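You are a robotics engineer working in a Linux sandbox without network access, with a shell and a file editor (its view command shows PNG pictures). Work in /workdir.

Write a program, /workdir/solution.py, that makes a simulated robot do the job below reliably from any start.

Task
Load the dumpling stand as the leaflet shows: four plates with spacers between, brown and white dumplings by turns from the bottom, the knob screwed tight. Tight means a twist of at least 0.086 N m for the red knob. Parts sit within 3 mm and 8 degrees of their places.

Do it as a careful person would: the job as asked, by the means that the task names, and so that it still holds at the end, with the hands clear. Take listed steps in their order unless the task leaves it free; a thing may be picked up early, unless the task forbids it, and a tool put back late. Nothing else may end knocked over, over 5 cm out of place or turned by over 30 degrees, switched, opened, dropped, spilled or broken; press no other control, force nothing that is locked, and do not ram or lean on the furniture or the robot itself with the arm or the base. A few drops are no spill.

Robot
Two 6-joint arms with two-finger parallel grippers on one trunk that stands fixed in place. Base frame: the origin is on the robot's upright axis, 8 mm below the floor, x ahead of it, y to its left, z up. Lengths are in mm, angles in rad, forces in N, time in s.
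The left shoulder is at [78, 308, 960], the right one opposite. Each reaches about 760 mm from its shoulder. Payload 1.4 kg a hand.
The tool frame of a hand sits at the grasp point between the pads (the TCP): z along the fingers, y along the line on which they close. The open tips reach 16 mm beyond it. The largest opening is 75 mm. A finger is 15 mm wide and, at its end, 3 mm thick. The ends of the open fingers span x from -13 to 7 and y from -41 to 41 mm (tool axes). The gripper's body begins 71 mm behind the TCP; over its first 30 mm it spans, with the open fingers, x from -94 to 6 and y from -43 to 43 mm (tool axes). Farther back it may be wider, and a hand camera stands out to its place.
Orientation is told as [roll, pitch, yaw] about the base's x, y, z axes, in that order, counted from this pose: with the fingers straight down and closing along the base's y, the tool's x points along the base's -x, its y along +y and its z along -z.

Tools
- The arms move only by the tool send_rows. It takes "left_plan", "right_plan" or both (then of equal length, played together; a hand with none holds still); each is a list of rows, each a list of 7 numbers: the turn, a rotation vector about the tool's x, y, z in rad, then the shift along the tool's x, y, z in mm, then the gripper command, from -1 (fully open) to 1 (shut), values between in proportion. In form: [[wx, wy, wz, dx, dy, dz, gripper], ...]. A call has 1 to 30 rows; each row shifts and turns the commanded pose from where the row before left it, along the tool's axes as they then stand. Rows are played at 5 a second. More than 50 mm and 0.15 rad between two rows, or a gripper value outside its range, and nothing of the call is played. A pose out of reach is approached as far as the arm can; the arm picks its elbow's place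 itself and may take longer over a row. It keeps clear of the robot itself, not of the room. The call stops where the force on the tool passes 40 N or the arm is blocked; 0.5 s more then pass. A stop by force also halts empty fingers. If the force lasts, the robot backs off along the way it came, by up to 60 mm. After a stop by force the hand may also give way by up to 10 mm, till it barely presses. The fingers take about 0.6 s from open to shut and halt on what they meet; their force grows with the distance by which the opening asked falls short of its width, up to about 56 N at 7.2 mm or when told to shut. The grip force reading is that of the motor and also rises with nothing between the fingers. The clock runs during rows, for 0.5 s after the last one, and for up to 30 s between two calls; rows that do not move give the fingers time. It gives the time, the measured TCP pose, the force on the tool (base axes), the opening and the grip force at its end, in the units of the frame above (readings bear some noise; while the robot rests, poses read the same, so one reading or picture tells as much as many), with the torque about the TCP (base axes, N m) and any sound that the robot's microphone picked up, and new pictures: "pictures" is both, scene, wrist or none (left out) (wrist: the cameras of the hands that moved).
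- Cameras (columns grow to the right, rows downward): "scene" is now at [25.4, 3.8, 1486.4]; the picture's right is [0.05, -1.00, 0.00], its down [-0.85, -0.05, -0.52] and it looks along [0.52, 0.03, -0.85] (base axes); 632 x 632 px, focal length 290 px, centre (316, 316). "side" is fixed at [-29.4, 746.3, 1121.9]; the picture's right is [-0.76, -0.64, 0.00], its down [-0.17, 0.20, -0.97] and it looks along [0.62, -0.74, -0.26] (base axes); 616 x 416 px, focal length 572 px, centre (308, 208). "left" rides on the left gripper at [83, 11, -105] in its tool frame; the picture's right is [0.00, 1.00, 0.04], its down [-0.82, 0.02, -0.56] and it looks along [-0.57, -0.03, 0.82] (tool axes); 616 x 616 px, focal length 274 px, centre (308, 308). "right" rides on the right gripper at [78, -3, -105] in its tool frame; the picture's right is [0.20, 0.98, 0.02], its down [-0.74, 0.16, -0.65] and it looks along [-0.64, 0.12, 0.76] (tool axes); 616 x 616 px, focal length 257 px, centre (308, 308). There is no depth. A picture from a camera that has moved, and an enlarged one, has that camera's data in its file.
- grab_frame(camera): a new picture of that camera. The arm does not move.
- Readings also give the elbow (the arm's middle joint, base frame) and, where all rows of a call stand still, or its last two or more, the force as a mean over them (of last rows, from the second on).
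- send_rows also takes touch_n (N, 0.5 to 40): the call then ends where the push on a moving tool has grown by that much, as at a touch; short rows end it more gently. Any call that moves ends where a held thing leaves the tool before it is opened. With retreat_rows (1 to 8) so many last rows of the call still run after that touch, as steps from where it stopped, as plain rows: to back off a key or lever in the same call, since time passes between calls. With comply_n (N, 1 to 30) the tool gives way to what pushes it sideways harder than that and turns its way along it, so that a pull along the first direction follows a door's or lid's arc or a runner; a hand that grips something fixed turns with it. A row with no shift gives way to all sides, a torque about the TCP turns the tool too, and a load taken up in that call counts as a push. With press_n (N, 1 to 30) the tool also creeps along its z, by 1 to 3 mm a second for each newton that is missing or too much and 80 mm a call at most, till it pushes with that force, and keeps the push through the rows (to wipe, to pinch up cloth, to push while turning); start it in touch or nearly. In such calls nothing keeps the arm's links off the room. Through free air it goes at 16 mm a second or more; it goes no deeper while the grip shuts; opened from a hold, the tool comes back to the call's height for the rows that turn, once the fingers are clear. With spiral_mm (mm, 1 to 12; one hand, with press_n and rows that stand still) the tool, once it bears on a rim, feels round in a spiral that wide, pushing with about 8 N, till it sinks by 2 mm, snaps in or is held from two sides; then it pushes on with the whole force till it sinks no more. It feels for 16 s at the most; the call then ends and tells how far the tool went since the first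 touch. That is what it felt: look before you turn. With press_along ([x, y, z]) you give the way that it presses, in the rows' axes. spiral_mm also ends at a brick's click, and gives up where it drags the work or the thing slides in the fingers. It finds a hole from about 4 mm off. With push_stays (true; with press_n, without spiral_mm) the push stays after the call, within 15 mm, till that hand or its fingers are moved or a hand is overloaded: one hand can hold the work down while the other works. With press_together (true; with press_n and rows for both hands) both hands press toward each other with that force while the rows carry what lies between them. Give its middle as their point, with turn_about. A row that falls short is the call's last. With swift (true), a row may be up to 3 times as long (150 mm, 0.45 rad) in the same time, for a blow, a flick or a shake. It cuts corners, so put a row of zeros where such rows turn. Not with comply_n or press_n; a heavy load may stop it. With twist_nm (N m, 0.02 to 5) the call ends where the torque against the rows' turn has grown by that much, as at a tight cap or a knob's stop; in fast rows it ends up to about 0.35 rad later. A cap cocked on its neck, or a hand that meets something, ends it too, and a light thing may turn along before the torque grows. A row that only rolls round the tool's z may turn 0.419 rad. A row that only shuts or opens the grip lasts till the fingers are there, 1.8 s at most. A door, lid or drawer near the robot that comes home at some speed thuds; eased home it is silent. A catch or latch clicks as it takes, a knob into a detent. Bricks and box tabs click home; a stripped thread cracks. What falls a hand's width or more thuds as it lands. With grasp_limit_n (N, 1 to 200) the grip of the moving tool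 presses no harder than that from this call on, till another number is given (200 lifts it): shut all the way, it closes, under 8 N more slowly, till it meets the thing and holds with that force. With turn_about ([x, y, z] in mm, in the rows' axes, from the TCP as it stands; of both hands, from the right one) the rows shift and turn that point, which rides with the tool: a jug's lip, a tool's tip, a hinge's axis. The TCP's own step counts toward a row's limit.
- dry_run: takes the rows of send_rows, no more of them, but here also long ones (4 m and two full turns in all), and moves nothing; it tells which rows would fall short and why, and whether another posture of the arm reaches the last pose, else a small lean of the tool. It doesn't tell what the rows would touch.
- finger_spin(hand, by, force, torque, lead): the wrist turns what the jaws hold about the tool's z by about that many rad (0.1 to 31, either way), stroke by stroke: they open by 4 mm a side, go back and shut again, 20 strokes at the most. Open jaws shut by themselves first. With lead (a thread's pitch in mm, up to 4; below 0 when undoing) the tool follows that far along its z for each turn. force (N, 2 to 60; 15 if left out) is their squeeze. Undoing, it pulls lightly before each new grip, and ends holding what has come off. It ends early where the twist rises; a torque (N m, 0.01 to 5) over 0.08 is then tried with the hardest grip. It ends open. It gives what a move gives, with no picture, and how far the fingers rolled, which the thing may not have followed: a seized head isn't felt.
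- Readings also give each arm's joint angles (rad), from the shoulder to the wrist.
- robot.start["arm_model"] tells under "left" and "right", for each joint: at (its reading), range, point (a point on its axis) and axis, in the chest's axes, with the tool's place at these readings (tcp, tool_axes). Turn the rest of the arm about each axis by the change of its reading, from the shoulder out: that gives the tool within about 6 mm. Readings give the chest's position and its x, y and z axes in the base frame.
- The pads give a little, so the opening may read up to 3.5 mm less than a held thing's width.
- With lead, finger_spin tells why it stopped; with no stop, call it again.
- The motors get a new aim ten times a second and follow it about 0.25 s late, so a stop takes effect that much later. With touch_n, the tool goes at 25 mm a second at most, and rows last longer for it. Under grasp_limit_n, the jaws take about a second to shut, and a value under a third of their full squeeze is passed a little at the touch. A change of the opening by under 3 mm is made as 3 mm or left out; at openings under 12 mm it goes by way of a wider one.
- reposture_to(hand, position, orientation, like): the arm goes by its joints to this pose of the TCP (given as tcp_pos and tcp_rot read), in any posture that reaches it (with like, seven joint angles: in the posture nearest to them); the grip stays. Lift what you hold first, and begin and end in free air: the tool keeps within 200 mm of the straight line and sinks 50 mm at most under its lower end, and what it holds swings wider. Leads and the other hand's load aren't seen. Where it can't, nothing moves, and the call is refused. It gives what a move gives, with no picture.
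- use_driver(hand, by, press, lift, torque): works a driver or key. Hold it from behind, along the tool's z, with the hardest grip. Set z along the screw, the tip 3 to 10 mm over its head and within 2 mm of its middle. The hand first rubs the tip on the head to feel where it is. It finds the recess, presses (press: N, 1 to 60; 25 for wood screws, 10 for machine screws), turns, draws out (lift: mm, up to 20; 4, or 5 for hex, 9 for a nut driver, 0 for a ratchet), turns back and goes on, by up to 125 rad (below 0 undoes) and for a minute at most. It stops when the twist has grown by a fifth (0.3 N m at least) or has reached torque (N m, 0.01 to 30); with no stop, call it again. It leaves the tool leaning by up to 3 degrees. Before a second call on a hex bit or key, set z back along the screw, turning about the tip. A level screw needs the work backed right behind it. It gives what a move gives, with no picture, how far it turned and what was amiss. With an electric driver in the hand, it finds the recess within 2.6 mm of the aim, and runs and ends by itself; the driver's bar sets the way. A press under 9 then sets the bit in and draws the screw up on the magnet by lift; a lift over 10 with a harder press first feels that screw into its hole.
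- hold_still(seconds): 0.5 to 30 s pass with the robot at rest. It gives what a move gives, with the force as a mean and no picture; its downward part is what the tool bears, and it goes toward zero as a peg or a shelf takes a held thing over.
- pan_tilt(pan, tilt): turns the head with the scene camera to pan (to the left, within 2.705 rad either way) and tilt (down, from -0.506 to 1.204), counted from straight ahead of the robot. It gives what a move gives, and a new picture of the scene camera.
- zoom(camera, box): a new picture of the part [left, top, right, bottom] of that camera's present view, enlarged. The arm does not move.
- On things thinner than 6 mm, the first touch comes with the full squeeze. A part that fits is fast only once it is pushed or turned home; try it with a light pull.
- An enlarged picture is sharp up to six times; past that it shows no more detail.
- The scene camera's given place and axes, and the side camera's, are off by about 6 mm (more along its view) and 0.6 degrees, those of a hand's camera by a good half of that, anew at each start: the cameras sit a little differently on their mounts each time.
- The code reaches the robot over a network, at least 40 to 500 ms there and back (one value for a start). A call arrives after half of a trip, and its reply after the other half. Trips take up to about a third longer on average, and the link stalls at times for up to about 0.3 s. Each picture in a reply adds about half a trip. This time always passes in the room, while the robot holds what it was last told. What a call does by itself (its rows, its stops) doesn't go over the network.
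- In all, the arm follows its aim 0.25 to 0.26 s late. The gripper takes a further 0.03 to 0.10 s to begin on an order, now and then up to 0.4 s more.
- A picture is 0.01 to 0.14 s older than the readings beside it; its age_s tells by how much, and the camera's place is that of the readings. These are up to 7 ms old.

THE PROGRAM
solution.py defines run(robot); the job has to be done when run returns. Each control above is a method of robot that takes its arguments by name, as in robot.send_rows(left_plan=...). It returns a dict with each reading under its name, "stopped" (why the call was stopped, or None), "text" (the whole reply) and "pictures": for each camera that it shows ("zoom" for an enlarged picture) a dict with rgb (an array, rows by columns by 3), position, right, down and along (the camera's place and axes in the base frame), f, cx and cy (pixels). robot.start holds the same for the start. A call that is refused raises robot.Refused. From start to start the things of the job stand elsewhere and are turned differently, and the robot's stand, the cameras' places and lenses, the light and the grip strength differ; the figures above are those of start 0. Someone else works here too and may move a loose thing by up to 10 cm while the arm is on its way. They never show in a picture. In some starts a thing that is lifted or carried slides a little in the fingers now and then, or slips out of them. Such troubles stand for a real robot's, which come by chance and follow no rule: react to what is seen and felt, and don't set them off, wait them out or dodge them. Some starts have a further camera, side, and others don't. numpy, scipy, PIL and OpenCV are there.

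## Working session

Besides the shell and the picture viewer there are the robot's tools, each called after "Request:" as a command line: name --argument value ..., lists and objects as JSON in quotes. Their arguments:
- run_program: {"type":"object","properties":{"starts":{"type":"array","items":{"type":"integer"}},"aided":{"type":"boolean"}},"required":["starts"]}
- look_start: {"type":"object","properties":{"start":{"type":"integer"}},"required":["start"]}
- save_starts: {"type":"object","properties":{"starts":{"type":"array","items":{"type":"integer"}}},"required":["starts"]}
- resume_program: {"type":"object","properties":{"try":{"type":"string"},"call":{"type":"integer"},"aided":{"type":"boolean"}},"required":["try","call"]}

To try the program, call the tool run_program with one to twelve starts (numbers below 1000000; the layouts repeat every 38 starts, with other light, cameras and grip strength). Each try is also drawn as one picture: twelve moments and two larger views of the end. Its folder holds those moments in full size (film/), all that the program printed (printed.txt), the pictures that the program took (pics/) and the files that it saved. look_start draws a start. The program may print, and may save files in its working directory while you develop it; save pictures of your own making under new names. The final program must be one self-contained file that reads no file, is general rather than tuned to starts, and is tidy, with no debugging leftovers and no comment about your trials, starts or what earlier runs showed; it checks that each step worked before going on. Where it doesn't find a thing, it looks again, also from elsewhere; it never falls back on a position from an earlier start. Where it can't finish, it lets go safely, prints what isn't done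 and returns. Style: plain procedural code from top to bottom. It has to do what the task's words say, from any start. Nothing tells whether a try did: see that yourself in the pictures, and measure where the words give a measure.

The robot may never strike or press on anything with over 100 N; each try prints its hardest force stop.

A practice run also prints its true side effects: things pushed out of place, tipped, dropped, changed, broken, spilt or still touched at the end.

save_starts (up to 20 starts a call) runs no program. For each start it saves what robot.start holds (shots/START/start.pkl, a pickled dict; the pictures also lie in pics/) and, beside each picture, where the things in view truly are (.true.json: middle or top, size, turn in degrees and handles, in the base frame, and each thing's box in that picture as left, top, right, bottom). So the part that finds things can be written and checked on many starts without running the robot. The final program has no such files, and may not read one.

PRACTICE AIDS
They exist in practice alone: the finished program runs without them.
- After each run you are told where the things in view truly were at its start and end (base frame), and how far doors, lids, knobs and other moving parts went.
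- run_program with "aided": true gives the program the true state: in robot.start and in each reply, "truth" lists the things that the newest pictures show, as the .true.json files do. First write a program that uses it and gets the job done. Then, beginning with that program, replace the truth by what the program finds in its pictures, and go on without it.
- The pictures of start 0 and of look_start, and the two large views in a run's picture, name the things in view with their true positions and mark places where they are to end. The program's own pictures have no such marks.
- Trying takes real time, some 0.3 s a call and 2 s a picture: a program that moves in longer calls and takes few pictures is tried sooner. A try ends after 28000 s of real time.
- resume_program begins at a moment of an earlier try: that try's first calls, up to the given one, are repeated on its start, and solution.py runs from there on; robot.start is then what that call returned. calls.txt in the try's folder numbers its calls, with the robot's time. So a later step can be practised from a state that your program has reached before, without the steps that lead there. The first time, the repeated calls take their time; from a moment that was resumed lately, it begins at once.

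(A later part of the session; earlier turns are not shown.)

```bash
cd /workdir && cat src/5_task.py | head -520
```

```text
# ---------------------------------------------------------------- getting to know the scene

def park(robot, side):
    travel(robot, side, shift(230, 470 * SIDE[side], 1030) @ attitude(40 * DEG * SIDE[side], 15 * DEG))


def view(robot, side, point, distance, swing, tilt, other_at=()):
    """Brings an empty hand's camera to about that view of a point, clear of where the other hand is and will be."""
    around = surroundings(side, 75, other_at=[where(ARMS[OTHER[side]]), *other_at])
    options = []
    for far, aside, lean in itertools.product((0, 40, 80, 120, 160, -40), (0, -12, 12, -24, 24), (0, -10, 10, 20)):
        T = (shift(*point) @ attitude(radial(side, point) - SIDE[side] * (swing + aside) * DEG, (tilt + lean) * DEG)
             @ shift(.34 * (distance + far) - 83, 0, 105 - .94 * (distance + far)))
        options.append((3 * clearance(around, T, 30) - abs(far) / 4 - abs(aside) - lean ** 2 / 10, T))
    ARMS[side]['grip'] = -1
    travel(robot, side, max(options, key=lambda option: option[0])[1])


def watch(robot, side, other_at=()):
    view(robot, side, on_rod(110 + 10 * len(tiers())), 350, 30, 42, other_at)


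def doubt_stand(slack=2):
    """After a touch the stand may stand a little elsewhere, and its plates may have turned or tipped."""
    stand = MODEL['stand']
    T = where(stand)
    attach(stand, MODEL['board'], shift(*T[:2, 3], 0) @ turn(2, bearing(T[:3, 0])), [slack, slack, .7, .003, .003, .02])
    for plate in tiers():
        loosen(plate, np.array([.1, .1, .05, .01, .01, .02]) * (2.5 if plate is tiers()[-1] else 1))


def survey(robot):
    """Looks the table over with the arms aside, and finds every part that is not where it was."""
    stand = MODEL['stand']
    for side in SIDE:
        park(robot, side)
    look(robot, [])
    regions = [np.array([480, y, 750]) for y in (0, 330, -330)]
    pictures = [snap(robot, 'scene', region, 540) for region in regions]
    if LOADED and match(pictures[0], tiers()[-1])[0] < .55:
        doubt_stand(10)
        steps = range(-110, 111, 22)
        seek(pictures[0], stand, [shift(x, y, 0) for x in steps for y in steps], [stand] + LOADED[-5:])
        find_turn(pictures[0], tiers()[-1], -np.pi, np.pi)
    for picture in pictures:
        study(picture)
    for part in parts(state='loose', seen=False):
        if not (part is stand and LOADED):
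            part['state'] = 'missing'
    find_missing(pictures)
    for side, region in (('right', regions[0]), ('left', regions[0]), ('left', regions[1]), ('right', regions[2])):
        if parts(state='missing') and not held(side):
            view(robot, side, region, 350, 0, 10)
            picture = snap(robot, side, region, 540)
            study(picture)
            find_missing([picture])
            park(robot, side)
    find_tray(pictures)
    if stand['state'] == 'missing':
        raise RuntimeError('the stand is nowhere to be seen')


def find_turn(picture, node, low, high):
    """Finds how far, between two angles, the stand or its top plate has turned."""
    loosen(node, [0, 0, 0, 0, 0, .06])
    moves = [turn(2, angle) for angle in np.linspace(low, high, int(abs(high - low) / (8 * DEG)) + 2)]
    seek(picture, node, moves, top_tiers(2 if node is MODEL['stand'] else 1))


def calibrate(robot):
    for side in SIDE:
        for offset, distance, swing, tilt in (((-40, 60, 0), 330, 0, 25), ((-60, 280, 0), 250, -30, 20),
                                              ((-40, -80, 0), 250, -25, 35), ((0, 120, 0), 230, 35, 40)):
            view(robot, side, on_rod(0) + np.multiply(offset, (1, SIDE[side], 1)), distance, swing, tilt)
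            look(robot, [side])
        watch(robot, side)
        look(robot, [side])


# ---------------------------------------------------------------- choosing grips

PAD = shift(-1, 0, -10)
GRIP_HEIGHT = {'stand': 186, 'plate': 22, 'spacer': 19.5, 'dumpling': 18, 'knob': 34}
GRIP_WIDTH = {'stand': 8, 'plate': 18, 'spacer': 18, 'dumpling': 33, 'knob': 31}
GRIP_FORCE = {'stand': 200, 'plate': 40, 'spacer': 25, 'dumpling': 1.5, 'knob': 30}
TILTS = {'stand': (55, 70, 85), 'plate': (54.5, 53, 50, 45, 30, 10), 'spacer': (54.5, 53, 50, 45, 30, 10),
         'dumpling': (45, 50, 40, 55, 30, 0), 'knob': (52, 57, 45, 30, 10)}
SWINGS = np.arange(-100, 101, 10) * DEG


def heading_of(T):
    return bearing(T[:3, 1]) - np.pi / 2


def gripping(part, heading, tilt):
    """The tool pose that has a part between the pads, the fingertips 8.5 mm lower but off its floor."""
    T = sized(where(part))
    point = apply(T, [0, 0, GRIP_HEIGHT[part['kind']]])
    if lean_of(where(part)) > 25 * DEG and part['kind'] != 'knob':
        point = middle(part) + [0, 0, 3]
    return shift(*point) @ shift(0, 0, 6 * (np.cos(tilt) + abs(np.sin(tilt))) - 8.5) @ attitude(heading, tilt) @ PAD


def placing(kind, in_hand, point, heading, lean=0):
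    """The tool pose that rests a held part on a point, upright or with a lean toward the heading."""
    T = turn(2, heading) @ turn(1, lean)
    if abs(lean) > 10 * DEG:
        corners = apply(sized(T), np.vstack([body['corners'] for body in SOLIDS[kind]]))
        T = shift(*-corners[:, :2].mean(0), -corners[:, 2].min()) @ T
    return shift(*point) @ T @ turn(2, -heading_of(inv(in_hand))) @ inv(in_hand)


def ease(around, poses, enough=10):
    """How good a set of poses is: by free room, by distance from the joints' limits and by a straight wrist."""
    room = min(clearance(around, T, enough) for T in poses)
    margin = min(joints_for(around['side'], T)[1] for T in poses)
    swing = wrap(heading_of(poses[0]) - radial(around['side'], poses[0][:3, 3]))
    score = room + 3 * min(room - 3, 0) + 15 * min(margin, .35) - 2 * swing ** 2
    return score + RNG.normal(0, max(MODEL['troubles'] - 1, 0)) if room > 0 else -np.inf


def spot(point, lift=35, lean=0):
    """A target: the point on which a part is to rest, from how high it comes down, and how it leans."""
    return {'point': point, 'lift': lift, 'lean': lean * DEG}


def best_heading(side, part, in_hand, target):
    """The score and the heading with which a part so held is best lowered onto a target."""
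    kind, point = part['kind'], target['point']
    around = surroundings(side, GRIP_WIDTH[kind] * MODEL['scale'] + 7, ignore=[part] + tiers(), other_at=[])
    options = []
    for heading in radial(side, point) + SWINGS:
        T = placing(kind, in_hand, point, heading, target['lean'])
        askew = wrap(bearing((T @ in_hand)[:3, 0]) - radial('right', point), 120 * DEG) * (kind == 'plate')
        options.append((ease(around, [T, raised(T, target['lift'])]) - 8 * abs(askew), heading))
    return max(options)


def best_grip(choices, targets):
    """The part, arm, heading, tilt and target that serve best, or None."""
    best, found = -np.inf, None
    for part, side in itertools.product(choices, SIDE):
        kind = part['kind']
        around = surroundings(side, GRIP_WIDTH[kind] * MODEL['scale'] + 12, ignore=[part] + tiers() * on_stand(part))
        tilts, headings = TILTS[kind], radial(side, middle(part)) + SWINGS
        if lean_of(where(part)) > 25 * DEG:
            tilts, headings = range(-55, 56, 10), bearing(where(part)[:3, 2]) + np.array([0, np.pi])
        across = max(0, -SIDE[side] * (middle(part) - on_rod(0))[1] - 80) / 5
        for tilt in np.array(tilts) * DEG:
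            picks = [(ease(around, [T, raised(T, 30)]) - across - 6 * (tilt < 35 * DEG), heading, T)
                     for heading in headings for T in [gripping(part, heading, tilt)]]
            for first, heading, T in sorted(picks, key=lambda pick: -pick[0])[:8 if kind == 'plate' else 2]:
                for target in targets if first + 15.3 > best else []:
                    score = first + best_heading(side, part, inv(T) @ where(part), target)[0]
                    if score > best:
                        best, found = score, (part, side, heading, tilt, target)
    trace('plan', best, found)
    return found


def on_stand(part):
    return bool(norm((middle(part) - on_rod(0))[:2]) < RADIUS['plate'] and middle(part)[2] > on_rod(25)[2])


def room_at(point, newcomer):
    """The distance from a point on the board to the nearest other loose part, less the overhang of a loaded stand."""
    def overhang(part):
        tall = min(HEIGHT[part['kind']], HEIGHT[newcomer['kind']]) > 30
        return 14 * (part is MODEL['stand'] or newcomer is MODEL['stand'] and tall)

    return min([norm(point[:2] - middle(part)[:2]) - RADIUS[part['kind']] - overhang(part)
                for part in parts(state='loose') if part is not newcomer] + [999])


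def free_places(part):
    """The nearest places that this part, or one as large, has left free."""
    homes = [apply(where(MODEL['board']), other['home']) for other in PARTS
             if 'home' in other and RADIUS[other['kind']] >= RADIUS[part['kind']]]
    homes = [home for home in homes if room_at(home, part) > .9 * RADIUS[part['kind']]]
    return sorted(homes, key=lambda home: norm(home - middle(part)) + abs(home[0] - 400))[:4]


# ---------------------------------------------------------------- picking and placing

def behold(robot, side, part):
    """Whether a part shows where it should: to a hand's camera or, if something is in the way, to the others."""
    part['doubts'] = 0
    look(robot, [side])
    if not part['seen']:
        look(robot, [OTHER[side]] + ['scene'] * (not part['doubts']), middle(part), 300)
    return part['seen']


def pick(robot, part, side, heading, tilt):
    arm, kind = ARMS[side], part['kind']
    width = GRIP_WIDTH[kind] * MODEL['scale']
    arm['grip'] = 1 - (width + 14) / 37.5
    T = gripping(part, heading, tilt)
    out = (way_out(surroundings(side, width + 14, ignore=[part]), T) - T)[:3, 3]

    def goal(share):
        return shift(*share * out) @ gripping(part, heading, tilt)

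    travel(robot, side, goal(1))
    loosen(part, np.r_[2 * norm(where(part)[:2, :3], axis=0), 0, 0, .03])
    if not behold(robot, side, part):
        MODEL['vacant'].append(middle(part))
        part['state'] = 'missing'
        raise RuntimeError(f'the {kind} is not where it was')
    glide(robot, side, goal(.45))
    settle(robot, side, goal(.45), 2, 3)
    glide(robot, side, raised(goal(0), 3), 4)
    behold(robot, side, part)
    settle(robot, side, goal(0), .9, .7)
    gap = set_fingers(robot, side, 0, GRIP_FORCE[kind])
    trace('note', 'gap', gap, width)
    if not .7 * width < gap < width + 4:
        raise RuntimeError(f'the fingers did not get hold of the {kind}')
    in_hand = inv(where(arm)) @ where(part)
    in_hand = shift(0, -apply(sized(in_hand), [0, 0, GRIP_HEIGHT[kind]])[1], 0) @ in_hand
    attach(part, arm, in_hand, [1, 1, .7, .03, .03, .05]).update(state='held', side=side)
    glide(robot, side, raised(where(arm), 30))
    picture = snap(robot, side)
    if kind == 'plate':
        seek(picture, part, [turn(2, angle * DEG) for angle in range(-24, 25, 6)], [part])
    study(picture)


def rest_on(part, parent):
    attach(part, parent, inv(where(parent)) @ where(part), [1.5, 1.5, 2, .04, .04, .05])['state'] = 'loose'


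def let_go(robot, side):
    """Opens the fingers a little and draws them off."""
    set_fingers(robot, side, ARMS[side]['gap'] + 9)
    back_off(robot, side)


def back_off(robot, side):
    arm = ARMS[side]
    glide(robot, side, way_out(surroundings(side, arm['gap'], held(side)), where(arm)))


def sight(robot, side, part, point, width):
    """Measures a held part, which may have slid in the fingers, against the stand."""
    for slack in (1, 3, 6):
        loosen(part, slack * np.array([.7, .7, 1, .025, .025, .025]))
        loosen(MODEL['stand'], [slack - 1, slack - 1, 0, 0, 0, 0])
        look(robot, [side, OTHER[side]], point, width)
        if part['seen'] and not part['doubts'] and any(base['seen'] for base in [MODEL['stand']] + tiers()[-1:]):
            return
    raise RuntimeError(f"the held {part['kind']} or the stand is not where it should be")


def set_down(robot, side, part, target):
    """Puts the held part down on the board."""
    heading = best_heading(side, part, part['pose'], target)[1]
    goal = placing(part['kind'], part['pose'], target['point'], heading, target['lean'])
    travel(robot, side, raised(goal, 35))
    loosen(part, [1, 1, 1, .03, .03, .03])
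    look(robot, [side])
    goal = placing(part['kind'], part['pose'], target['point'], heading, target['lean'])
    glide(robot, side, raised(goal, 8), 4)
    settle(robot, side, raised(goal, 3), 3, 1)
    dip(robot, side, 4)
    rest_on(part, MODEL['board'])
    let_go(robot, side)


def set_aside(robot, choices):
    """Stands a part up at a free place, or at least lays it there, for a better grip the next time."""
    for leans, part in itertools.product(((0,), (22, -22), (90, -90)), choices):
        allowed = part['kind'] == 'dumpling' or leans[0] == 0 or (leans[0] == 90 and part['kind'] != 'plate')
        grip = allowed and best_grip([part], [spot(point, lean=lean) for point in free_places(part) for lean in leans])
        if grip:
            pick(robot, *grip[:4])
            set_down(robot, grip[1], part, grip[4])
            survey(robot)
            return
    raise RuntimeError(f"no {choices[0]['kind']} can be reached")


def make_room(robot):
    """Moves the stand, as little as will do, if it is out of an arm's reach or hemmed in."""
    stand = MODEL['stand']

    def fits(point, spare):
        far = max(norm(point[:2] - where(arm['on'])[:2, 3]) for arm in ARMS.values())
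        rim = norm(MODEL['tray'][:, :2] - point[:2], axis=1).min(initial=999)
        return far < 668 - spare and room_at(point, stand) > 58 + spare and (rim > 62 or not spare)

    if not fits(on_rod(0), 0):
        steps = sorted(itertools.product(range(-160, 21, 5), range(-120, 121, 5), [0]), key=norm)
        points = (on_rod(0) + step for step in steps if fits(on_rod(0) + step, 12))
        grip = best_grip([stand], [spot(point) for point in itertools.islice(points, 1)])
        if grip:
            pick(robot, *grip[:4])
            set_down(robot, grip[1], stand, grip[4])
            inspect(robot, 5)


def inspect(robot, slack=2):
    """Looks at the stand with both hands."""
    for side in sorted(SIDE, key=lambda side: norm(where(ARMS[side])[:2, 3] - on_rod(0)[:2])):
        watch(robot, side)
    doubt_stand(slack)
    look(robot, SIDE, on_rod(95), 260)


def fetch(robot, kind, colour, target):
    """Gets such a part into a hand so that it can go to the target. Gives arm, part, and heading and lean."""
    for _ in range(5):
        for part in parts(state='held'):
            options = []
            for lean in target['lean'] + np.array([0, .03, -.03]):
                score, heading = best_heading(part['side'], part, part['pose'], dict(target, lean=lean))
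                options.append((score - 100 * abs(lean), heading, lean))
            score, *hold = max(options)
            trace('note', 'hold', score, np.degrees(hold), 'tilt', 180 - lean_of(part['pose']) / DEG)
            if score > -np.inf:
                T = placing(kind, part['pose'], target['point'], *hold)
                watch(robot, OTHER[part['side']], [raised(T, up) for up in np.linspace(0, target['lift'] + 20, 4)])
                return part['side'], part, hold
            put_back(robot, part)
            survey(robot)
        choices = parts(kind=kind, colour=colour, state='loose')
        choices = [part for part in choices if on_stand(part)] or choices
        if not choices:
            raise RuntimeError(f'no further {colour} {kind} is to be seen')
        for side in SIDE:
            watch(robot, side)
        grip = best_grip(choices, [target])
        if grip:
            pick(robot, *grip[:4])
        else:
            set_aside(robot, choices)
    raise RuntimeError(f'no {kind} can be brought to the stand')


def put_back(robot, part):
    targets = [spot(point, lean=lean) for point in free_places(part) for lean in (0, 90, -90)]
    set_down(robot, part['side'], part, max(targets, key=lambda target: best_heading(
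        part['side'], part, part['pose'], target)[0] - 30 * abs(target['lean'])))


# ---------------------------------------------------------------- loading the stand

def level(part):
    return apply(inv(sized(where(MODEL['stand']))), where(part)[:3, 3])[2]


def stack_height():
    return COLLAR_TOP + sum(HEIGHT[part['kind']] for part in LOADED if part['kind'] in ('plate', 'spacer'))


def drop_on_rod(part):
    """Notes that a part which has left the fingers on the rod should have slid down to its seat."""
    knob = part['kind'] == 'knob'
    turned = bearing((inv(where(MODEL['stand'])) @ where(part))[:3, 0])
    seat = shift(0, 0, (ROD_TOP - 8 if knob else stack_height()) * MODEL['scale']) @ turn(2, turned)
    attach(part, MODEL['stand'], seat, [.4, .4, 1 + knob, .02, .02, .08]).update(state='loose', doubts=0)


def left_on_rod(robot, kind):
    """The part that an interrupted step has already got onto the rod, or None."""
    for part in parts(kind=kind, state='loose'):
        if part['on'] is MODEL['stand']:
            inspect(robot)
            if not part['seen']:
                part['state'] = 'missing'
                raise RuntimeError(f'the {kind} is not on the rod')
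            return part
    return None


def start_on_rod(robot, side, part, hold):
    """Brings the held part's hole over the rod's tip, and feels that it goes on."""
    def goal(height):
        return placing(part['kind'], part['pose'], on_rod(ROD_TOP + height), *hold)

    travel(robot, side, goal(22))
    sight(robot, side, part, on_rod(130), 280)
    for _ in range(5):
        settle(robot, side, goal(7), .9, 2)
        sight(robot, side, part, on_rod(ROD_TOP), 170)
        settle(robot, side, goal(2.5), .5, 1.5)
        dip(robot, side, 17)
        trace('note', 'dip', level(part) - ROD_TOP, (where(part)[:3, 3] - on_rod(ROD_TOP))[:2])
        if level(part) < ROD_TOP - (5 if part['kind'] == 'knob' else 8):
            return
        dip(robot, side, -16)
        doubt_stand()
    raise RuntimeError(f"the {part['kind']} does not go onto the rod")


def thread(robot, kind, colour):
    """Lowers a plate or a spacer down the rod."""
    height = stack_height()
    side, part, hold = fetch(robot, kind, colour, spot(on_rod(height), ROD_TOP + 22 - height, -1))
    start_on_rod(robot, side, part, hold)
    for stage in np.linspace(level(part), height + 1, int((ROD_TOP - height) / 35) + 2)[1:]:
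        glide(robot, side, placing(kind, part['pose'], on_rod(stage), *hold), 3)
        if level(part) > stage + 12:
            break
    lowered = level(part) < height + 7
    trace('note', 'lowered', level(part) - height)
    drop_on_rod(part)
    let_go(robot, side)
    inspect(robot)
    trace('note', 'placed', part['seen'], part['pose'][:2, 3], level(part) - height, lean_of(part['pose']) / DEG)
    if not (part['seen'] or lowered and not part['doubts']):
        raise RuntimeError(f'the {kind} does not sit on the stand')
    return part


def stack(robot, kind, colour):
    part = left_on_rod(robot, kind)
    if not (part or LOADED or parts(state='held')):
        make_room(robot)
    return part or thread(robot, kind, colour)


def well_point(plate, index):
    return apply(sized(where(plate)) @ WELLS[index], [0, 0, WELL_FLOOR])


def off_place(part):
    """How far a part on the stand is from the middle of its well, or else from the rod."""
    places = [MODEL['scale'] * well[:2, 3] for well in WELLS] if part['kind'] == 'dumpling' else [0]
    return min(norm(part['pose'][:2, 3] - place) for place in places)


def well_angle(plate, index):
    """Where a well lies round the rod, counted from the side that faces the right arm."""
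    return wrap(bearing(well_point(plate, index) - where(plate)[:3, 3]) - radial('right', on_rod(0)) - np.pi)


def poking(plate, angle, swing, tilt):
    """The right tool's pose that has its shut fingertips on the floor of a well at that angle."""
    toward = radial('right', on_rod(0))
    point = apply(shift(*where(plate)[:3, 3]) @ sized(turn(2, toward + angle)), [-WELL_RING - 5, 0, WELL_FLOOR])
    return shift(*point) @ attitude(toward + swing, tilt) @ shift(-6, 0, -15)


def plan_sweep(plate, sweep):
    """The swing and tilt of the hand for each angle of a sweep, changing gently and clear of rod and parts."""
    around = surroundings('right', 0, ignore=LOADED, other_at=[])
    holds = np.array(list(itertools.product(range(-48, 49, 6), range(40, 56, 3)))) * DEG
    change = (((holds - holds[:, None]) / [14 * DEG, 8 * DEG]) ** 2).sum(2)
    costs, plans = np.zeros(len(holds)), [[]] * len(holds)
    for angle in sweep:
        room = np.array([clearance(around, raised(poking(plate, angle, *hold), 2)) for hold in holds])
        plans = [plans[before] + [hold] for before, hold in zip((costs + change).argmin(1), holds)]
        costs = (costs + change).min(1) + np.exp(np.minimum(10 - room, 40) / 2.5) + .3 * holds[:, 0] ** 2
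    return np.array(plans[costs.argmin()])


def turn_plate(robot, plate, index, goal):
    """Turns the top plate with the right hand's shut fingertips in an empty well."""
    angle = well_angle(plate, index)
    sweep = np.linspace(*sorted([angle, goal]), int(abs(goal - angle) / (8 * DEG)) + 2)
    holds = plan_sweep(plate, sweep)

    def pose(at, height=0):
        return raised(poking(plate, at, *(np.interp(at, sweep, column) for column in holds.T)), height)

    watch(robot, 'left', [pose(at, height) for at in sweep for height in (0, 50)])
    ARMS['right']['grip'] = 1
    travel(robot, 'right', pose(angle, 40))
    look(robot, SIDE, middle(plate), 200)
    if not plate['seen']:
        raise RuntimeError('the top plate is not where it was')
    glide(robot, 'right', pose(angle, 5), 5)
    settle(robot, 'right', pose(angle, 2), 2, 1.2)
    trace('note', 'drag', [min(clearance(surroundings('right', 0, ignore=LOADED), pose(a, h)) for a in np.linspace(angle, goal, 30)).round() for h in (2, 45)], (holds.T / DEG).round().astype(int).tolist())
    for _ in range(6):
        left = np.clip(goal - well_angle(plate, index), -70 * DEG, 70 * DEG)
        trace('note', 'turn left', left / DEG, 'slip', (angle - well_angle(plate, index)) / DEG)
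        if abs(left) < 1.5 * DEG or abs(angle - well_angle(plate, index)) > 25 * DEG:
            break
        arc = np.linspace(angle, angle + left, int(abs(left) / (3 * DEG)) + 3)
        follow(robot, 'right', [pose(at) for at in np.r_[angle, angle, arc]], learn=0, push=.8)
        angle += left
        doubt_stand()
        picture = snap(robot, 'left', middle(plate), 200)
        find_turn(picture, plate, 0, left)
        study(picture)
    glide(robot, 'right', raised(where(ARMS['right']), 45))
    inspect(robot)
    if not plate['seen']:
        raise RuntimeError('the top plate did not turn as it should')


def present_well(robot, plate):
    """Turns an empty well into reach; before the last dumpling, in line with the wells below."""
    empty = [i for i in range(3) if not any(part['on'] is plate and part['well'] == i for part in LOADED)]
    for _ in range(4):
        in_line = -60 * DEG + wrap(well_angle(tiers()[0], 0) + 60 * DEG, 120 * DEG) * (len(tiers()) > 1)
        goal, allowed = np.clip(in_line, -72 * DEG, -48 * DEG), 10 * DEG
        if len(empty) == 1:
            goal = min(in_line + 120 * DEG * (in_line < -45 * DEG), 75 * DEG)
            allowed = (2.5 if len(tiers()) > 1 else 10) * DEG
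        index = min(empty, key=lambda i: abs(well_angle(plate, i) - .3 * goal))
        if abs(well_angle(plate, index) - goal) < allowed or any(map(on_stand, parts(state='loose'))):
            break
        turn_plate(robot, plate, index, goal)
    return index


def set_in(robot, kind, colour):
    """Sets a dumpling into a well of the top plate."""
    plate = tiers()[-1]
    index = plate['next'] = plate['next'] if parts(state='held') else present_well(robot, plate)
    side, part, hold = fetch(robot, kind, colour, spot(well_point(plate, index)))

    def goal(height):
        return placing(kind, part['pose'], well_point(plate, index) + [0, 0, height], *hold)
```

```bash
cd /workdir && sed -n '520,720p' src/5_task.py; cat src/9_dev.py
```

```text
    travel(robot, side, goal(35))
    sight(robot, side, part, well_point(plate, index), 200)
    glide(robot, side, goal(6), 4)
    sight(robot, side, part, well_point(plate, index), 200)
    settle(robot, side, goal(1.8), .6, .9)
    rest_on(part, plate)
    part['pose'] = shift(*part['pose'][:2, 3], WELL_FLOOR)
    let_go(robot, side)
    inspect(robot)
    trace('note', 'placed', part['seen'], off_place(part), part['pose'][2, 3], lean_of(part['pose']) / DEG)
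    if not part['seen'] or off_place(part) > 2 + .1 * MODEL['troubles'] or lean_of(part['pose']) > 6 * DEG:
        raise RuntimeError('the dumpling does not sit in the middle of its well')
    part['well'] = index
    return part


# ---------------------------------------------------------------- the knob

TIGHT = .086
MOST_TURNS = 12


def set_knob(robot, kind, colour):
    side, knob, hold = fetch(robot, kind, colour, spot(on_rod(ROD_TOP - 8)))
    start_on_rod(robot, side, knob, hold)
    drop_on_rod(knob)
    let_go(robot, side)
    inspect(robot)
    trace('note', 'placed', knob['seen'], knob['pose'][:3, 3], level(knob), lean_of(knob['pose']) / DEG)
    if not knob['seen']:
        raise RuntimeError('the knob does not sit on the rod')
    return knob


def plan_strokes(knob):
    """The arm, the tilt and the run of headings that turn the knob farthest clockwise in one stroke."""
    options = []
    for side, tilt in itertools.product(SIDE, np.arange(50, 76, 5) * DEG):
        around = surroundings(side, 60, ignore=[knob, MODEL['stand']], other_at=[])
        headings = radial(side, on_rod(0)) + np.arange(65, -66, -5) * DEG
        poses = [gripping(knob, heading, tilt) for heading in headings]
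        free = [clearance(around, T) > 8 and joints_for(side, T)[1] > .15 for T in poses]
        for usable, group in itertools.groupby(zip(free, headings), key=lambda pair: pair[0]):
            stroke = [heading for _, heading in group]
            options.append((usable * len(stroke) - tilt, side, tilt, stroke))
    return max(options)[1:]


def turn_knob(robot, side, knob, angle, push):
    """Turns the gripped knob under a push. Gives the angle by which the stand turned along, and the twist read."""
    axis, start = shift(*middle(knob)), where(ARMS[side])
    before = bearing(where(tiers()[-2])[:3, 0])
    steps = np.linspace(0, angle, int(abs(angle) / (5 * DEG)) + 3)
    reply = follow(robot, side, [axis @ turn(2, a) @ inv(axis) @ start for a in steps], learn=0, push=push)
    doubt_stand()
    loosen(MODEL['stand'], [0, 0, 0, .01, .01, 0])
    loosen(knob, [.2, .2, .5, .005, .005, 0])
    picture = snap(robot, OTHER[side], on_rod(130), 280)
    find_turn(picture, MODEL['stand'], 0, angle)
    study(picture)
    along = wrap(before - bearing(where(tiers()[-2])[:3, 0]))
    trace('note', 'knob turned', angle / DEG, 'along', along / DEG, 'level', level(knob), 'lean', lean_of(where(MODEL['stand'])) / DEG, 'M', reply[side + '_moment'])
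    return along, reply[side + '_moment'][2]


def grip_knob(robot, side, knob, heading, tilt):
    """Opens the fingers round the knob, swings them to a heading and shuts them."""
    set_fingers(robot, side, 60)
    swing = np.linspace(heading + wrap(heading_of(where(ARMS[side])) - heading), heading, 22)
    follow(robot, side, [gripping(knob, h, tilt) for h in swing])
    doubt_stand()
    look(robot, SIDE, on_rod(130), 280)
    if not knob['seen']:
        raise RuntimeError('the knob is no longer on the rod')
    settle(robot, side, gripping(knob, heading, tilt), .9, 1.5)
    if not abs(set_fingers(robot, side, 0, GRIP_FORCE['knob']) / MODEL['scale'] - GRIP_WIDTH['knob']) < 5:
        raise RuntimeError('the fingers did not get hold of the knob')


def screw_down(robot, knob):
    """Screws the knob onto the top plate's hub and on, until the twist drags the pressed-down stand along."""
    side, tilt, stroke = plan_strokes(knob)
    swing = stroke[0] - stroke[-1]
    trace('note', 'strokes', side, tilt / DEG, np.degrees(stroke)[[0, -1]])
    watch(robot, OTHER[side], [gripping(knob, heading, tilt) for heading in stroke[::2]])
    travel(robot, side, raised(gripping(knob, stroke[0], tilt), 20) @ shift(0, 0, -25))
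    glide(robot, side, gripping(knob, stroke[0], tilt))
    dragged = 0
    for n in range(int(MOST_TURNS * 2 * np.pi / swing)):
        grip_knob(robot, side, knob, stroke[0], tilt)
        trace('step', 20, n)
        pieces, push = (7, 7) if level(knob) < stack_height() + 1.6 else (2, 3)
        for _ in range(pieces):
            along, twist = turn_knob(robot, side, knob, -swing / pieces, push)
            dragged += along * (along > 2 * DEG)
            if dragged > 5 * DEG and level(knob) > stack_height() + 3:
                grip_knob(robot, side, knob, stroke[-1], tilt)
                turn_knob(robot, side, knob, min(swing, 100 * DEG), 0)
                raise RuntimeError('the knob jams above its seat')
            if dragged > 5 * DEG and twist > 2 * TIGHT or dragged > 25 * DEG:
                let_go(robot, side)
                return knob
    raise RuntimeError('the knob does not come tight')


def screw_on(robot, kind, colour):
    return screw_down(robot, left_on_rod(robot, kind) or set_knob(robot, kind, colour))


# ---------------------------------------------------------------- the job

STEPS = [step for colour in ('brown', 'white', 'brown', 'white')
         for step in [(stack, 'plate', 'steel')] + [(set_in, 'dumpling', colour)] * 3 + [(stack, 'spacer', 'black')]]
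STEPS[-1] = (screw_on, 'knob', 'red')
TRIES = 8


def free_hands(robot):
    """Feels what the hands still hold, lets go of what is on the rod, and draws back from what is near."""
    for side, arm in ARMS.items():
        for part in held(side):
            lost = set_fingers(robot, side, 0, GRIP_FORCE[part['kind']]) < .6 * GRIP_WIDTH[part['kind']]
            over_rod = part['kind'] != 'stand' and norm((where(part)[:3, 3] - on_rod(level(part)))[:2]) < 6
            if over_rod and (lost or level(part) < ROD_TOP - 3):
                drop_on_rod(part)
            elif lost:
                rest_on(part, MODEL['board'])
                part['state'] = 'missing'
        if arm['grip'] == 1 and not held(side):
            set_fingers(robot, side, arm['gap'] + 9)
        if clearance(surroundings(side, arm['gap']), where(arm)) < 15:
            back_off(robot, side)


def recover(robot):
    free_hands(robot)
    if MODEL['stand']['state'] == 'held':
        put_back(robot, MODEL['stand'])
    doubt_stand()
    survey(robot)


def persist(robot, action, *details):
    """Does a step. After a mishap it frees the hands, looks where everything is, and does it again."""
    for troubles in range(TRIES):
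        MODEL['troubles'] = troubles
        trace('step', len(LOADED), *details)
        try:
            if troubles or any(part['doubts'] > 2 for part in parts(state='loose')):
                recover(robot)
            return action(robot, *details)
        except (RuntimeError, ValueError, robot.Refused) as trouble:
            trace('note', 'TROUBLE', trouble, '' if isinstance(trouble, RuntimeError) else traceback.format_exc())
            reason = str(trouble)
    raise RuntimeError(reason)


def load(robot):
    for step in STEPS[len(LOADED):]:
        LOADED.append(persist(robot, *step))
        LOADED[-1]['state'] = 'placed'
    persist(robot, inspect)
    for part in LOADED:
        trace('note', 'final', nm(part), part['seen'], part['doubts'], off_place(part), lean_of(where(part)) / DEG)
        if part['doubts'] > 1 or off_place(part) > 3:
            print(f"Not sure: a {part['colour']} {part['kind']} may be out of its place.")


def withdraw(robot):
    """Puts down what is held and takes the hands clear."""
    free_hands(robot)
    for part in parts(state='held'):
        put_back(robot, part)
    for side in SIDE:
        park(robot, side)


def run(robot):
    build_model(robot.start)
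    picture = take_readings(robot.pan_tilt(pan=0, tilt=1))['pictures']['scene']
    attach(CAMERAS['scene'], None, read_camera(picture), [5, 5, 8, .01, .01, .01])
    try:
        persist(robot, survey)
        persist(robot, calibrate)
        load(robot)
    except RuntimeError as trouble:
        undone = ', '.join(f'{colour} {kind}' for _, kind, colour in STEPS[len(LOADED):])
        print(f"Stopped, as {trouble}. Not done: {undone or 'the last check'}.")
    try:
        withdraw(robot)
    except (RuntimeError, ValueError, robot.Refused) as trouble:
        print(f'The hands may not be clear: {trouble}.')


import pickle, sys, os, traceback, time, copy
np.set_printoptions(precision=2, suppress=True, linewidth=250)
DEV = {'n': 0, 'fits': [], 'log': [], 'out': None, 't': 0, 'last': {}}
RESUME = None
def say(*a):
    if DEV['out'] is None: DEV['out'] = open('trace.txt', 'w')
    print(f"[{DEV['n']} {DEV['t']:.0f}s]", *[f'{x:.2f}' if isinstance(x, float) else x for x in a], file=DEV['out'], flush=True)
def nm(p): return (p['colour'] if p['kind'] == 'dumpling' else p['kind'])[:2] + str([i for i, x in enumerate(PARTS) if x is p][0])
def caller():
    f = sys._getframe(2); o = []
    while f and f.f_code.co_name not in ('run', 'load', 'persist'): o.append(f.f_code.co_name); f = f.f_back
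    return '<'.join([n for n in o[1:] if n != 'look'][:2])
def state(): return (dict(MODEL, views={k: dict(v, rgb=np.zeros(v['rgb'].shape[:2] + (0,))) for k, v in MODEL['views'].items()}), NODES, PARTS, LOADED, ARMS, CAMERAS, DEV['n'])
def restore(fn):
    m, n, p, l, a, c, DEV['n'] = pickle.load(open(fn, 'rb')); MODEL.update(m); NODES[:] = n; PARTS[:] = p; LOADED[:] = l; ARMS.update(a); CAMERAS.update(c)
def trace(what, *a):
    if what == 'fit': DEV['fits'].append(a)
    elif what == 'look':
        pic = a[0]; name = [k for k, v in CAMERAS.items() if v is pic['camera']][0]; im = pic['rgb'].copy(); F = [t for t in DEV['fits'] if t[0] is pic]; DEV['fits'] = []
        for t in F:
            ok = t[3] >= .55 and t[4] <= 30
            for u in t[2][::2]: cv2.circle(im, tuple(int(v) for v in np.clip((u - .5) * 16, -1e5, 1e5)), 8, (0, 255, 255) if ok else (255, 0, 255), -1, cv2.LINE_AA, 4)
        k = 1 if name == 'scene' else -1
        cv2.imwrite(f"o{pic.get('n', 0):04d}.jpg", im[::k, ::k, ::-1], [1, 88])
        say('look', name, caller(), f"s={MODEL['scale']:.3f}", len(F), ' '.join(f"{nm(t[1])}{'*' * (t[1]['state'] == 'held')}:{t[3]:.2f}/{t[4]:.0f}" + ('(%.1f %.1f %.1f|%.1f %.1f)' % (*t[7][:3], norm(t[7][3:5]) / DEG, t[7][5] / DEG) if t[1]['state'] == 'held' or t[4] > 8 else '') for t in F if t[1]['state'] == 'held' or t[3] < .55 or t[4] > 8))
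    elif what == 'drive': say('  drive', a[0], a[1], a[2].astype(int), (a[3] * 1e3).round(1), 'F', DEV['last'].get(a[0] + '_ft_force'), 'gap', DEV['last'].get(a[0] + '_finger_gap'))
    elif what == 'settle': say(' settle', caller(), *a)
    elif what == 'plan': b = a[1]; say('PLAN', float(a[0]), *([nm(b[0]), middle(b[0]).round(), b[1], np.degrees(b[2:4]).round(), b[4]['point'].round(), b[4].get('lean', '')] if b else []))
    elif what == 'note': say('NOTE', *a)
    elif what == 'seek': DEV['fits'] = []; say('seek', nm(a[0]), np.array(a[1]) if len(a[1]) < 20 else (np.argmax(a[1]), np.sort(a[1])[-4:]))
    elif what == 'candidate':
        if a[2] and (DEV['n'] > 8 or a[0]['state'] != 'loose' or lean_of(a[0]['pose']) > .3): say('FOUND' if a[0]['state'] == 'loose' else 'cand', nm(a[0]), float(a[1]), middle(a[0]).round(), 'lean', lean_of(a[0]['pose']) / DEG, *[float(t[3]) for t in DEV['fits'][-1:]])
        DEV['fits'] = []
    elif what == 'step': say('STEP', *a, [(nm(p), p['doubts']) for p in known_parts() if p['doubts'] > 1]); pickle.dump(state(), open(f"c{DEV['n']:04d}.pkl", 'wb'))
class Proxy:
    def __init__(s, robot): s.r = robot; s.start = robot.start; s.Refused = robot.Refused; s.truth = {}; s.keep('start', {}, robot.start)
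    def keep(s, name, kw, r):
        for p in (r.get('pictures') or {}).values(): p['n'] = DEV['n']
        DEV['log'].append((name, kw, {k: ({c: {a: b for a, b in p.items() if a != 'rgb'} for c, p in v.items()} if k == 'pictures' else v) for k, v in r.items()}))
        if 'time_s' in r: DEV['t'] = r['time_s']; DEV['last'] = r
        extra = [l for l in r['text'].split('\n') if l and not l.startswith(('left_', 'right_', 'time_s', 'chest', 'head')) and 'times; it has' not in l and l != 'taken' and 'joints allow' not in l]
        if extra and name != 'start': say('TEXT', name, extra)
        for i, t in enumerate(r.get('truth') or []):
            v = (*t['centre'], t.get('tilt'), t.get('yaw')); old = s.truth.setdefault(t['name'], set())
            if v not in old and name != 'start' and (DEV['n'] > 30 or t['name'] == 'stand foot'): say('TRUTH', t['name'], v)
            old.add(v)
    def __getattr__(s, name):
        def call(**kw):
            r = getattr(s.r, name)(**kw); DEV['n'] += 1; s.keep(name, kw, r); return r
        return call
_run = run
def run(robot):
    try:
        if RESUME: MODEL['vacant'] = []; restore(RESUME); robot = Proxy(robot); load(robot); withdraw(robot)
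        else: _run(Proxy(robot))
    except BaseException: say(traceback.format_exc()); print(traceback.format_exc().splitlines()[-1])
    finally: pickle.dump(DEV['log'], open('log.pkl', 'wb')); say('END', len(LOADED), 'cpu', time.process_time())
```

```bash
cd /workdir && cat src/4_motion.py src/2_model.py
```

```text
# ---------------------------------------------------------------- moving

BENCH_EDGE, BENCH_TOP = 210, 897
BENCH = np.array([(BENCH_EDGE, y, BENCH_TOP) for y in range(-600, 601, 15)])
STIFFNESS = np.array([80e3, 80e3, 80e3, 13e3, 10e3, 10e3])
FRICTION = np.array([.003, .011, .011, .009, .005, .005])
JERK = np.array([.0013, .0022, .0025, .0025, .002, .0015])


def joints_for(side, T):
    """The true joint angles for a true tool pose, and the margin that the motors have to their limits."""
    arm = ARMS[side]
    q, span = solve(inv(where(arm['on'])) @ T)
    motor = q - arm['basis'] @ arm['errors']
    return q, min(span, (JOINT_LIMITS - abs(motor)).min())


def radial(side, point):
    return bearing(point[:2] - arm_base(side)[:2, 3])


def surroundings(side, gap, load=(), ignore=(), other_at=None):
    """What an arm and its load have to keep clear of, with the other hand where it is or at the given poses."""
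    other = ARMS[OTHER[side]]
    skip = list(ignore) + held(side)
    points = [BENCH, apply(where(MODEL['board']), MODEL['tray'])]
    points += [apply(sized(where(part)), SKINS[part['kind']]) for part in known_parts()
               if not any(part is one for one in skip)]
    postures = [other['frames']] if other_at is None else [chain(joints_for(OTHER[side], T)[0]) for T in other_at]
    for frames, (joint, body) in itertools.product(postures, arm_solids(OTHER[side], other['gap'])):
        corners = body['corners'] + 15 * np.sign(body['corners'] - body['centre'])
        points.append(apply(where(other['on']) @ frames[joint], (2 * corners + corners[:, None]).reshape(-1, 3) / 3))
    bodies = [(joint, np.eye(4), body) for joint, body in arm_solids(side, gap)]
    bodies += [(6, sized(part['pose']), body) for part in load for body in SOLIDS[part['kind']]]
    return {'side': side, 'points': cKDTree(np.vstack(points)), 'bodies': bodies, 'floor': where(MODEL['board'])[2, 3]}


def clearance(around, T, enough=30):
    """The free room round the arm at a tool pose; below zero in a collision or out of reach."""
    q, margin = joints_for(around['side'], T)
    room = min(enough, 400 * (margin - .025))
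    if room < -30:
        return room
    frames, base = chain(q), where(ARMS[around['side']]['on'])
    for joint, pose, body in around['bodies']:
        F = base @ frames[joint] @ pose
        corners = apply(F, body['corners'])
        room = min(room, corners[:, 2].min() - around['floor'],
                   np.maximum(corners[:, 0] - BENCH_EDGE, corners[:, 2] - BENCH_TOP).min())
        near = around['points'].query_ball_point(apply(F, body['centre']), body['reach'] + enough)
        if near:
            planes = body['planes'] @ inv(F)
            room = min(room, (around['points'].data[near] @ planes[:, :3].T + planes[:, 3]).max(1).min())
    return room


def route(around, start, goal):
    """A free way between two tool poses: straight if it can be, else over points tried at random."""
    ends = [(T, clearance(around, T)) for T in (start, goal)]

    def free(A, B, margin):
        path = between(A, B, 10, .05)
        return all(clearance(around, path[i]) >= min([margin] + [room - 1 + .12 * norm((path[i] - T)[:3, 3])
                                                                 for T, room in ends])
                   for i in [-1, *RNG.permutation(len(path) - 1)])

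    ways = ([[start]], [[goal]])
    stops = [start, goal] if free(start, goal, 25) else None
    for attempt in range(900):
        if stops:
            return [T for A, B in zip(stops, stops[1:]) for T in between(A, B, 10, .05)]
        margin, wide = 25 * .998 ** attempt, min(1, .3 + attempt / 40) * RNG.uniform(.15, 1)
        via = start @ motion(vector(inv(start) @ goal) * np.clip(RNG.uniform(-.4, 1.4), 0, 1))
        via = shift(*wide * RNG.uniform([-150, -120, -20], [80, 120, 260])) @ via
        via = via @ motion(np.r_[0, 0, 0, RNG.normal(0, .25 * wide ** 2, 3)])
        for known in ways:
            known.sort(key=lambda way: norm((way[-1] - via)[:3, 3]) + 60 * len(way))
        links = [next((way + [via] for way in known[:5] if free(way[-1], via, margin)), None) for known in ways]
        for known, link in zip(ways, links):
            known += [link] if link else []
        stops = links[0] + links[1][-2::-1] if all(links) else None
    raise RuntimeError(f"the {around['side']} arm finds no free way")


def way_out(around, T):
    """A pose above and behind a grip, from which the hand comes and goes most freely."""
    options = [raised(T, up) @ shift(0, 0, -back) for up, back in ((35, 20), (45, 0), (20, 40), (5, 55))]
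    return max(options, key=lambda out: sum(clearance(around, P, 12) for P in between(T, out, 12)))


def send(robot, side, aims, **options):
    """Plays a list of motor aims, one a row."""
    arm = ARMS[side]
    rows = []
    for q in aims:
        for T in between(arm['aim'], arm_base(side) @ chain(q)[6], 48, .145):
            v = vector(inv(arm['aim']) @ T)
            rows.append([float(x) for x in (*v[3:], *v[:3], arm['grip'])])
            arm['aim'] = T
    arm['aim'] = arm_base(side) @ chain(aims[-1])[6]
    for first in range(0, len(rows), 30):
        reply = take_readings(robot.send_rows(**{side + '_plan': rows[first:first + 30]}, **options))
        if reply['stopped']:
            arm['aim'] = read_tool(reply, side)
            raise RuntimeError(f"the {side} arm was stopped: {reply['stopped']}")
        if 'out of reach' in reply['text']:
            arm['aim'] = arm_base(side) @ chain(arm['q'] + arm['sag'])[6]
            raise RuntimeError(f'the {side} arm fell short of its aim')
    return reply


def drive(robot, side, targets, learn=.3, push=0, **options):
    """Moves through true joint angles, aiming ahead by the joints' friction and by a push downward."""
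    arm = ARMS[side]
    offset = arm['basis'] @ arm['errors']
    reached, ways, aims = arm['q'] + offset, np.zeros(6), []
    for target in targets:
        moving = abs(target - reached) > 2e-4
        ways = np.where(moving, np.sign(target - reached), ways)
        reached = np.where(moving, target, reached)
        motor = reached - offset + np.eye(6)[0] * abs(ways[0]) * (ways[0] + arm['play']) * GEAR_PLAY
        frames = chain(reached)
        torques = -push * frames[6][2, :3] @ jacobian(frames)[:3]
        aims.append(motor + arm['sag'] + ways * arm['friction'] + torques / STIFFNESS)
    reply = send(robot, side, aims + aims[-1:], **options)
    short = (motor - arm['q']) * np.where(ways == 0, 2 * (abs(motor - arm['q']) > .003), 1)
    lesson = learn * np.clip(short, -.01, .01)
    arm['sag'] = np.clip(arm['sag'] + lesson, -.04, .04)
    arm['friction'] = np.clip(arm['friction'] + ways * lesson / 5, .5 * FRICTION, 2 * FRICTION)
    trace('drive', side, len(targets), ways, short, arm['sag'], arm['friction'])
    return reply


def follow(robot, side, path, **options):
    return drive(robot, side, [joints_for(side, T)[0] for T in path], **options)


def glide(robot, side, goal, step=6, **options):
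    """A straight, slow move."""
    return follow(robot, side, between(where(ARMS[side]), goal, step, step / 100), **options)


def travel(robot, side, goal):
    """A move through free air that speeds up and slows down gently."""
    arm = ARMS[side]
    if norm(vector(inv(where(arm)) @ goal) / np.repeat([12, .06], 3)) < 1:
        return
    around = surroundings(side, max(arm['gap'], 37.5 * (1 - arm['grip'])), held(side))
    path = [where(arm)] + route(around, where(arm), goal)
    joints = np.array([joints_for(side, T)[0] for T in path])
    t = np.linspace(0, 1, min(29, len(path) // 2 + 4))[1:]
    at = (3 * t ** 2 - 2 * t ** 3) * (len(path) - 1)
    drive(robot, side, np.array([np.interp(at, range(len(path)), column) for column in joints.T]).T)


def settle(robot, side, goal, across=.7, height=1., tries=10):
    """Nudges the fewest joints that it takes until the tool is that near the goal."""
    arm = ARMS[side]
    weight = np.kron(np.eye(2), goal[:3, :3]) / np.array([across, across, height, .015, .015, .04])[:, None]
    for attempt in range(tries):
        miss = weight @ vector(inv(where(arm)) @ goal)
        if norm(miss) < 1.2 + attempt / 10:
            break
        J = weight @ jacobian(arm['frames'])
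        options = []
        for use in itertools.product((0, 1), repeat=6):
            step = np.linalg.lstsq(J * use, miss, rcond=None)[0] * use
            options.append((norm(miss - J @ step) ** 2 + norm(J * JERK * use) ** 2, step))
        step = min(options[1:], key=lambda option: option[0])[1]
        drive(robot, side, [arm['q'] + arm['basis'] @ arm['errors'] + step], .5)
    trace('settle', side, attempt, (goal - where(arm))[:3, 3])
    return norm((goal - where(arm))[:3, 3])


def dip(robot, side, depth):
    """Lowers the tool by the shoulder alone, which keeps it from straying sideways."""
    arm = ARMS[side]
    step = np.eye(6)[1] * depth / (norm(arm['pose'][:2, 3]) - 20)
    drive(robot, side, [arm['q'] + arm['basis'] @ arm['errors'] + step * k / 5 for k in range(1, 6)], 0)


def set_fingers(robot, side, gap, force=200):
    arm = ARMS[side]
    arm['grip'] = 1 - min(gap, 75) / 37.5
    send(robot, side, [arm['q'] + arm['sag']] * (11 if force < 8 else 4), grasp_limit_n=force)
    return arm['gap']


def snap(robot, name, point=None, width=0):
    """Takes a picture, enlarged to that width round a point if one is given."""
    if point is None:
        return prepare(name, robot.grab_frame(camera=name)['pictures'][name])
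    whole = MODEL['views'][name]
    ray = apply(inv(where(CAMERAS[name])), point)
    size = min(whole['rgb'].shape[:2])
    half = np.clip(whole['f'] * width / 2 / max(ray[2], 1), size / 12, size / 2)
    u, v = np.clip(project(whole, ray), half, size - half)
    reply = robot.zoom(camera=name, box=[int(u - half), int(v - half), int(u + half), int(v + half)])
    return prepare(name, reply['pictures']['zoom'])


def look(robot, names, point=None, width=0):
    """Fits the model to a new picture from each of these cameras, and marks the parts that they show."""
    for part in PARTS:
        part['seen'] = False
    for name in names:
        study(snap(robot, name, point, width))


# ---------------------------------------------------------------- the model of arms, cameras and parts

UNKNOWNS = 215
MODEL = {'used': 1, 'scale': .96, 'cov': np.zeros((UNKNOWNS, UNKNOWNS))}
NODES, PARTS, LOADED, ARMS, CAMERAS = [], [], [], {}, {}

# An arm's unknowns: joint offsets, sag under gravity, gear play, and a rest that changes with the posture.
ARM_MEAN = np.r_[np.zeros(6), .0008, .0005, .007, .007, GEAR_PLAY, 0, np.zeros(6)]
ARM_REST = np.array([.002, .001, .001, .002, .003, .003])
ARM_SIGMA = np.r_[.012, .012, .006, .01, .05, .05, .001, .001, .004, .004, .0015, .003, ARM_REST]


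def new_node(size=6, **fields):
    node = dict(fields, at=slice(MODEL['used'], MODEL['used'] + size))
    MODEL['used'] += size
    NODES.append(node)
    return node


def loosen(node, sigma):
    MODEL['cov'][node['at'], node['at']] += np.diag(np.square(sigma))


def attach(node, parent, pose, sigma):
    """Puts a node on a parent, with an uncertainty of its own."""
    node.update(on=parent, pose=pose)
    MODEL['cov'][node['at']] = 0
    MODEL['cov'][:, node['at']] = 0
    loosen(node, sigma)
    return node


def error_basis(arm, q):
    torques = gravity_torques(chain(q))
    one = np.eye(6)
    return np.c_[one, np.diag(torques)[:, 1:5], one[0] * arm['play'], one[4] * np.tanh(torques[4] / .05), one]


def where(node):
    """A node's true pose in the base frame."""
    return np.eye(4) if node is None else where(node['on']) @ node['pose']


def sensitivity(node):
    """How a node moves, in its own axes, with each unknown."""
    if node is None:
        return np.zeros((6, UNKNOWNS))
    J = adjoint(inv(node['pose'])) @ sensitivity(node['on'])
    J[:, node['at']] = jacobian(node['frames']) @ node['basis'] if 'errors' in node else np.eye(6)
    return J


def pose_arm(arm):
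    arm['frames'] = chain(arm['q'] + arm['basis'] @ arm['errors'])
    arm['pose'] = arm['frames'][6]


def absorb(G, prior, information, step):
    """Takes in a fit: G maps the unknowns to its variables, which moved by step from their prior."""
    gain = MODEL['cov'] @ G.T
    change = gain @ np.linalg.solve(prior, step)
    cov = MODEL['cov'] - gain @ np.linalg.solve(np.eye(len(G)) + information @ prior, information) @ gain.T
    MODEL['cov'] = (cov + cov.T) / 2
    MODEL['scale'] += change[0]
    for node in NODES:
        if 'errors' in node:
            node['errors'] += change[node['at']]
            pose_arm(node)
        else:
            node['pose'] = node['pose'] @ motion(change[node['at']])


def read_tool(reply, side):
    T = shift(*reply[side + '_tcp_pos'])
    T[:3, :3] = Rotation.from_euler('xyz', reply[side + '_tcp_rot']).as_matrix()
    return T @ DOWN


def read_camera(picture):
    T = shift(*picture['position'])
    T[:3, :3] = Rotation.from_matrix(np.c_[picture['right'], picture['down'], picture['along']]).as_matrix()
    return T


def read_joints(reply, side):
    """The joint angles, sharpened by the finer reading of the tool's place."""
    j, s = reply[side + '_joint angles'], SIDE[side]
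    q = np.array([-s * j[0], j[1], j[3], j[4], s * (j[5] - np.pi / 2), -s * j[6]])
    frames = chain(q)
    weight = np.repeat([.01, 1], 3)
    J = weight[:, None] * jacobian(frames)
    miss = weight * vector(inv(arm_base(side) @ frames[6]) @ read_tool(reply, side))
    return q + np.linalg.solve(np.eye(6) + J.T @ J, J.T @ miss)


def take_readings(reply):
    for side, arm in ARMS.items():
        q = read_joints(reply, side)
        play = np.clip(arm['play'] - (q[0] - arm['q'][0]) / GEAR_PLAY, -1, 1)
        keep = np.exp(-norm(q - arm['q']) / .8 - np.eye(6)[0] * abs(play - arm['play']) / 15)
        rest = slice(arm['at'].stop - 6, arm['at'].stop)
        MODEL['cov'][rest] *= keep[:, None]
        MODEL['cov'][:, rest] *= keep
        MODEL['cov'][rest, rest] += np.diag((1 - keep ** 2) * ARM_REST ** 2)
        arm['errors'][-6:] *= keep
        arm.update(q=q, play=play, gap=reply[side + '_finger_gap'])
        arm['basis'] = error_basis(arm, q)
        pose_arm(arm)
    return reply


def build_model(reply):
    MODEL['cov'][0, 0] = .04 ** 2
    MODEL['board'] = attach(new_node(), None, shift(0, 0, 746), [0, 0, 15, 0, 0, 0])
    for side in SIDE:
        base = attach(new_node(), None, arm_base(side), [6, 6, 6, .012, .015, 0])
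        q = read_joints(reply, side)
        arm = new_node(len(ARM_MEAN), side=side, errors=ARM_MEAN.copy(), q=q, play=0, grip=-1,
                       aim=read_tool(reply, side), sag=np.zeros(6), friction=FRICTION)
        ARMS[side] = attach(arm, base, np.eye(4), ARM_SIGMA)
        mount = inv(read_tool(reply, side)) @ read_camera(reply['pictures'][side])
        CAMERAS[side] = attach(new_node(), arm, mount, np.repeat([2.5, .004], 3))
    CAMERAS['scene'] = attach(new_node(), None, read_camera(reply['pictures']['scene']), np.zeros(6))
    for kind, colour, count in (('plate', 'steel', 4), ('stand', 'steel', 1), ('dumpling', 'brown', 6),
                                ('dumpling', 'white', 6), ('knob', 'red', 1), ('spacer', 'black', 3)):
        for _ in range(count):
            PARTS.append(new_node(kind=kind, colour=colour, state='missing', on=None, pose=np.eye(4), doubts=0))
    MODEL.update(stand=parts(kind='stand')[0], views=reply['pictures'], tray=np.zeros((0, 3)), vacant=[], troubles=0)
    take_readings(reply)


def parts(**wanted):
    return [part for part in PARTS if all(part[key] == value for key, value in wanted.items())]


def known_parts():
    return [part for part in PARTS if part['state'] != 'missing']


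def sized(T):
    """A part's pose, made to take points of the full-size shape."""
    return T @ np.diag([MODEL['scale']] * 3 + [1])


def middle(part):
    return apply(sized(where(part)), [0, 0, MIDDLE[part['kind']]])


def on_rod(height):
    return apply(sized(where(MODEL['stand'])), [0, 0, height])


def tiers():
    return [part for part in LOADED if part['kind'] == 'plate']


def top_tiers(count):
    return [part for plate in tiers()[-count:] for part in LOADED if part is plate or part['on'] is plate]


def held(side):
    return parts(state='held', side=side)


def arm_solids(side, gap):
    """The bodies of an arm, each with the number of the frame that carries it."""
    fingers = [solid([(x, sign * (gap / 2 + y), z) for x, z, thick in FINGER for y in (0, thick)])
               for sign in (1, -1)]
    camera = solid(apply(CAMERAS[side]['pose'], list(itertools.product((-12, 12), (-12, 12), (-26, -1)))))
    return [(6, body) for body in fingers + HAND + [camera]] + [(3, WRIST), (2, FOREARM)]
```

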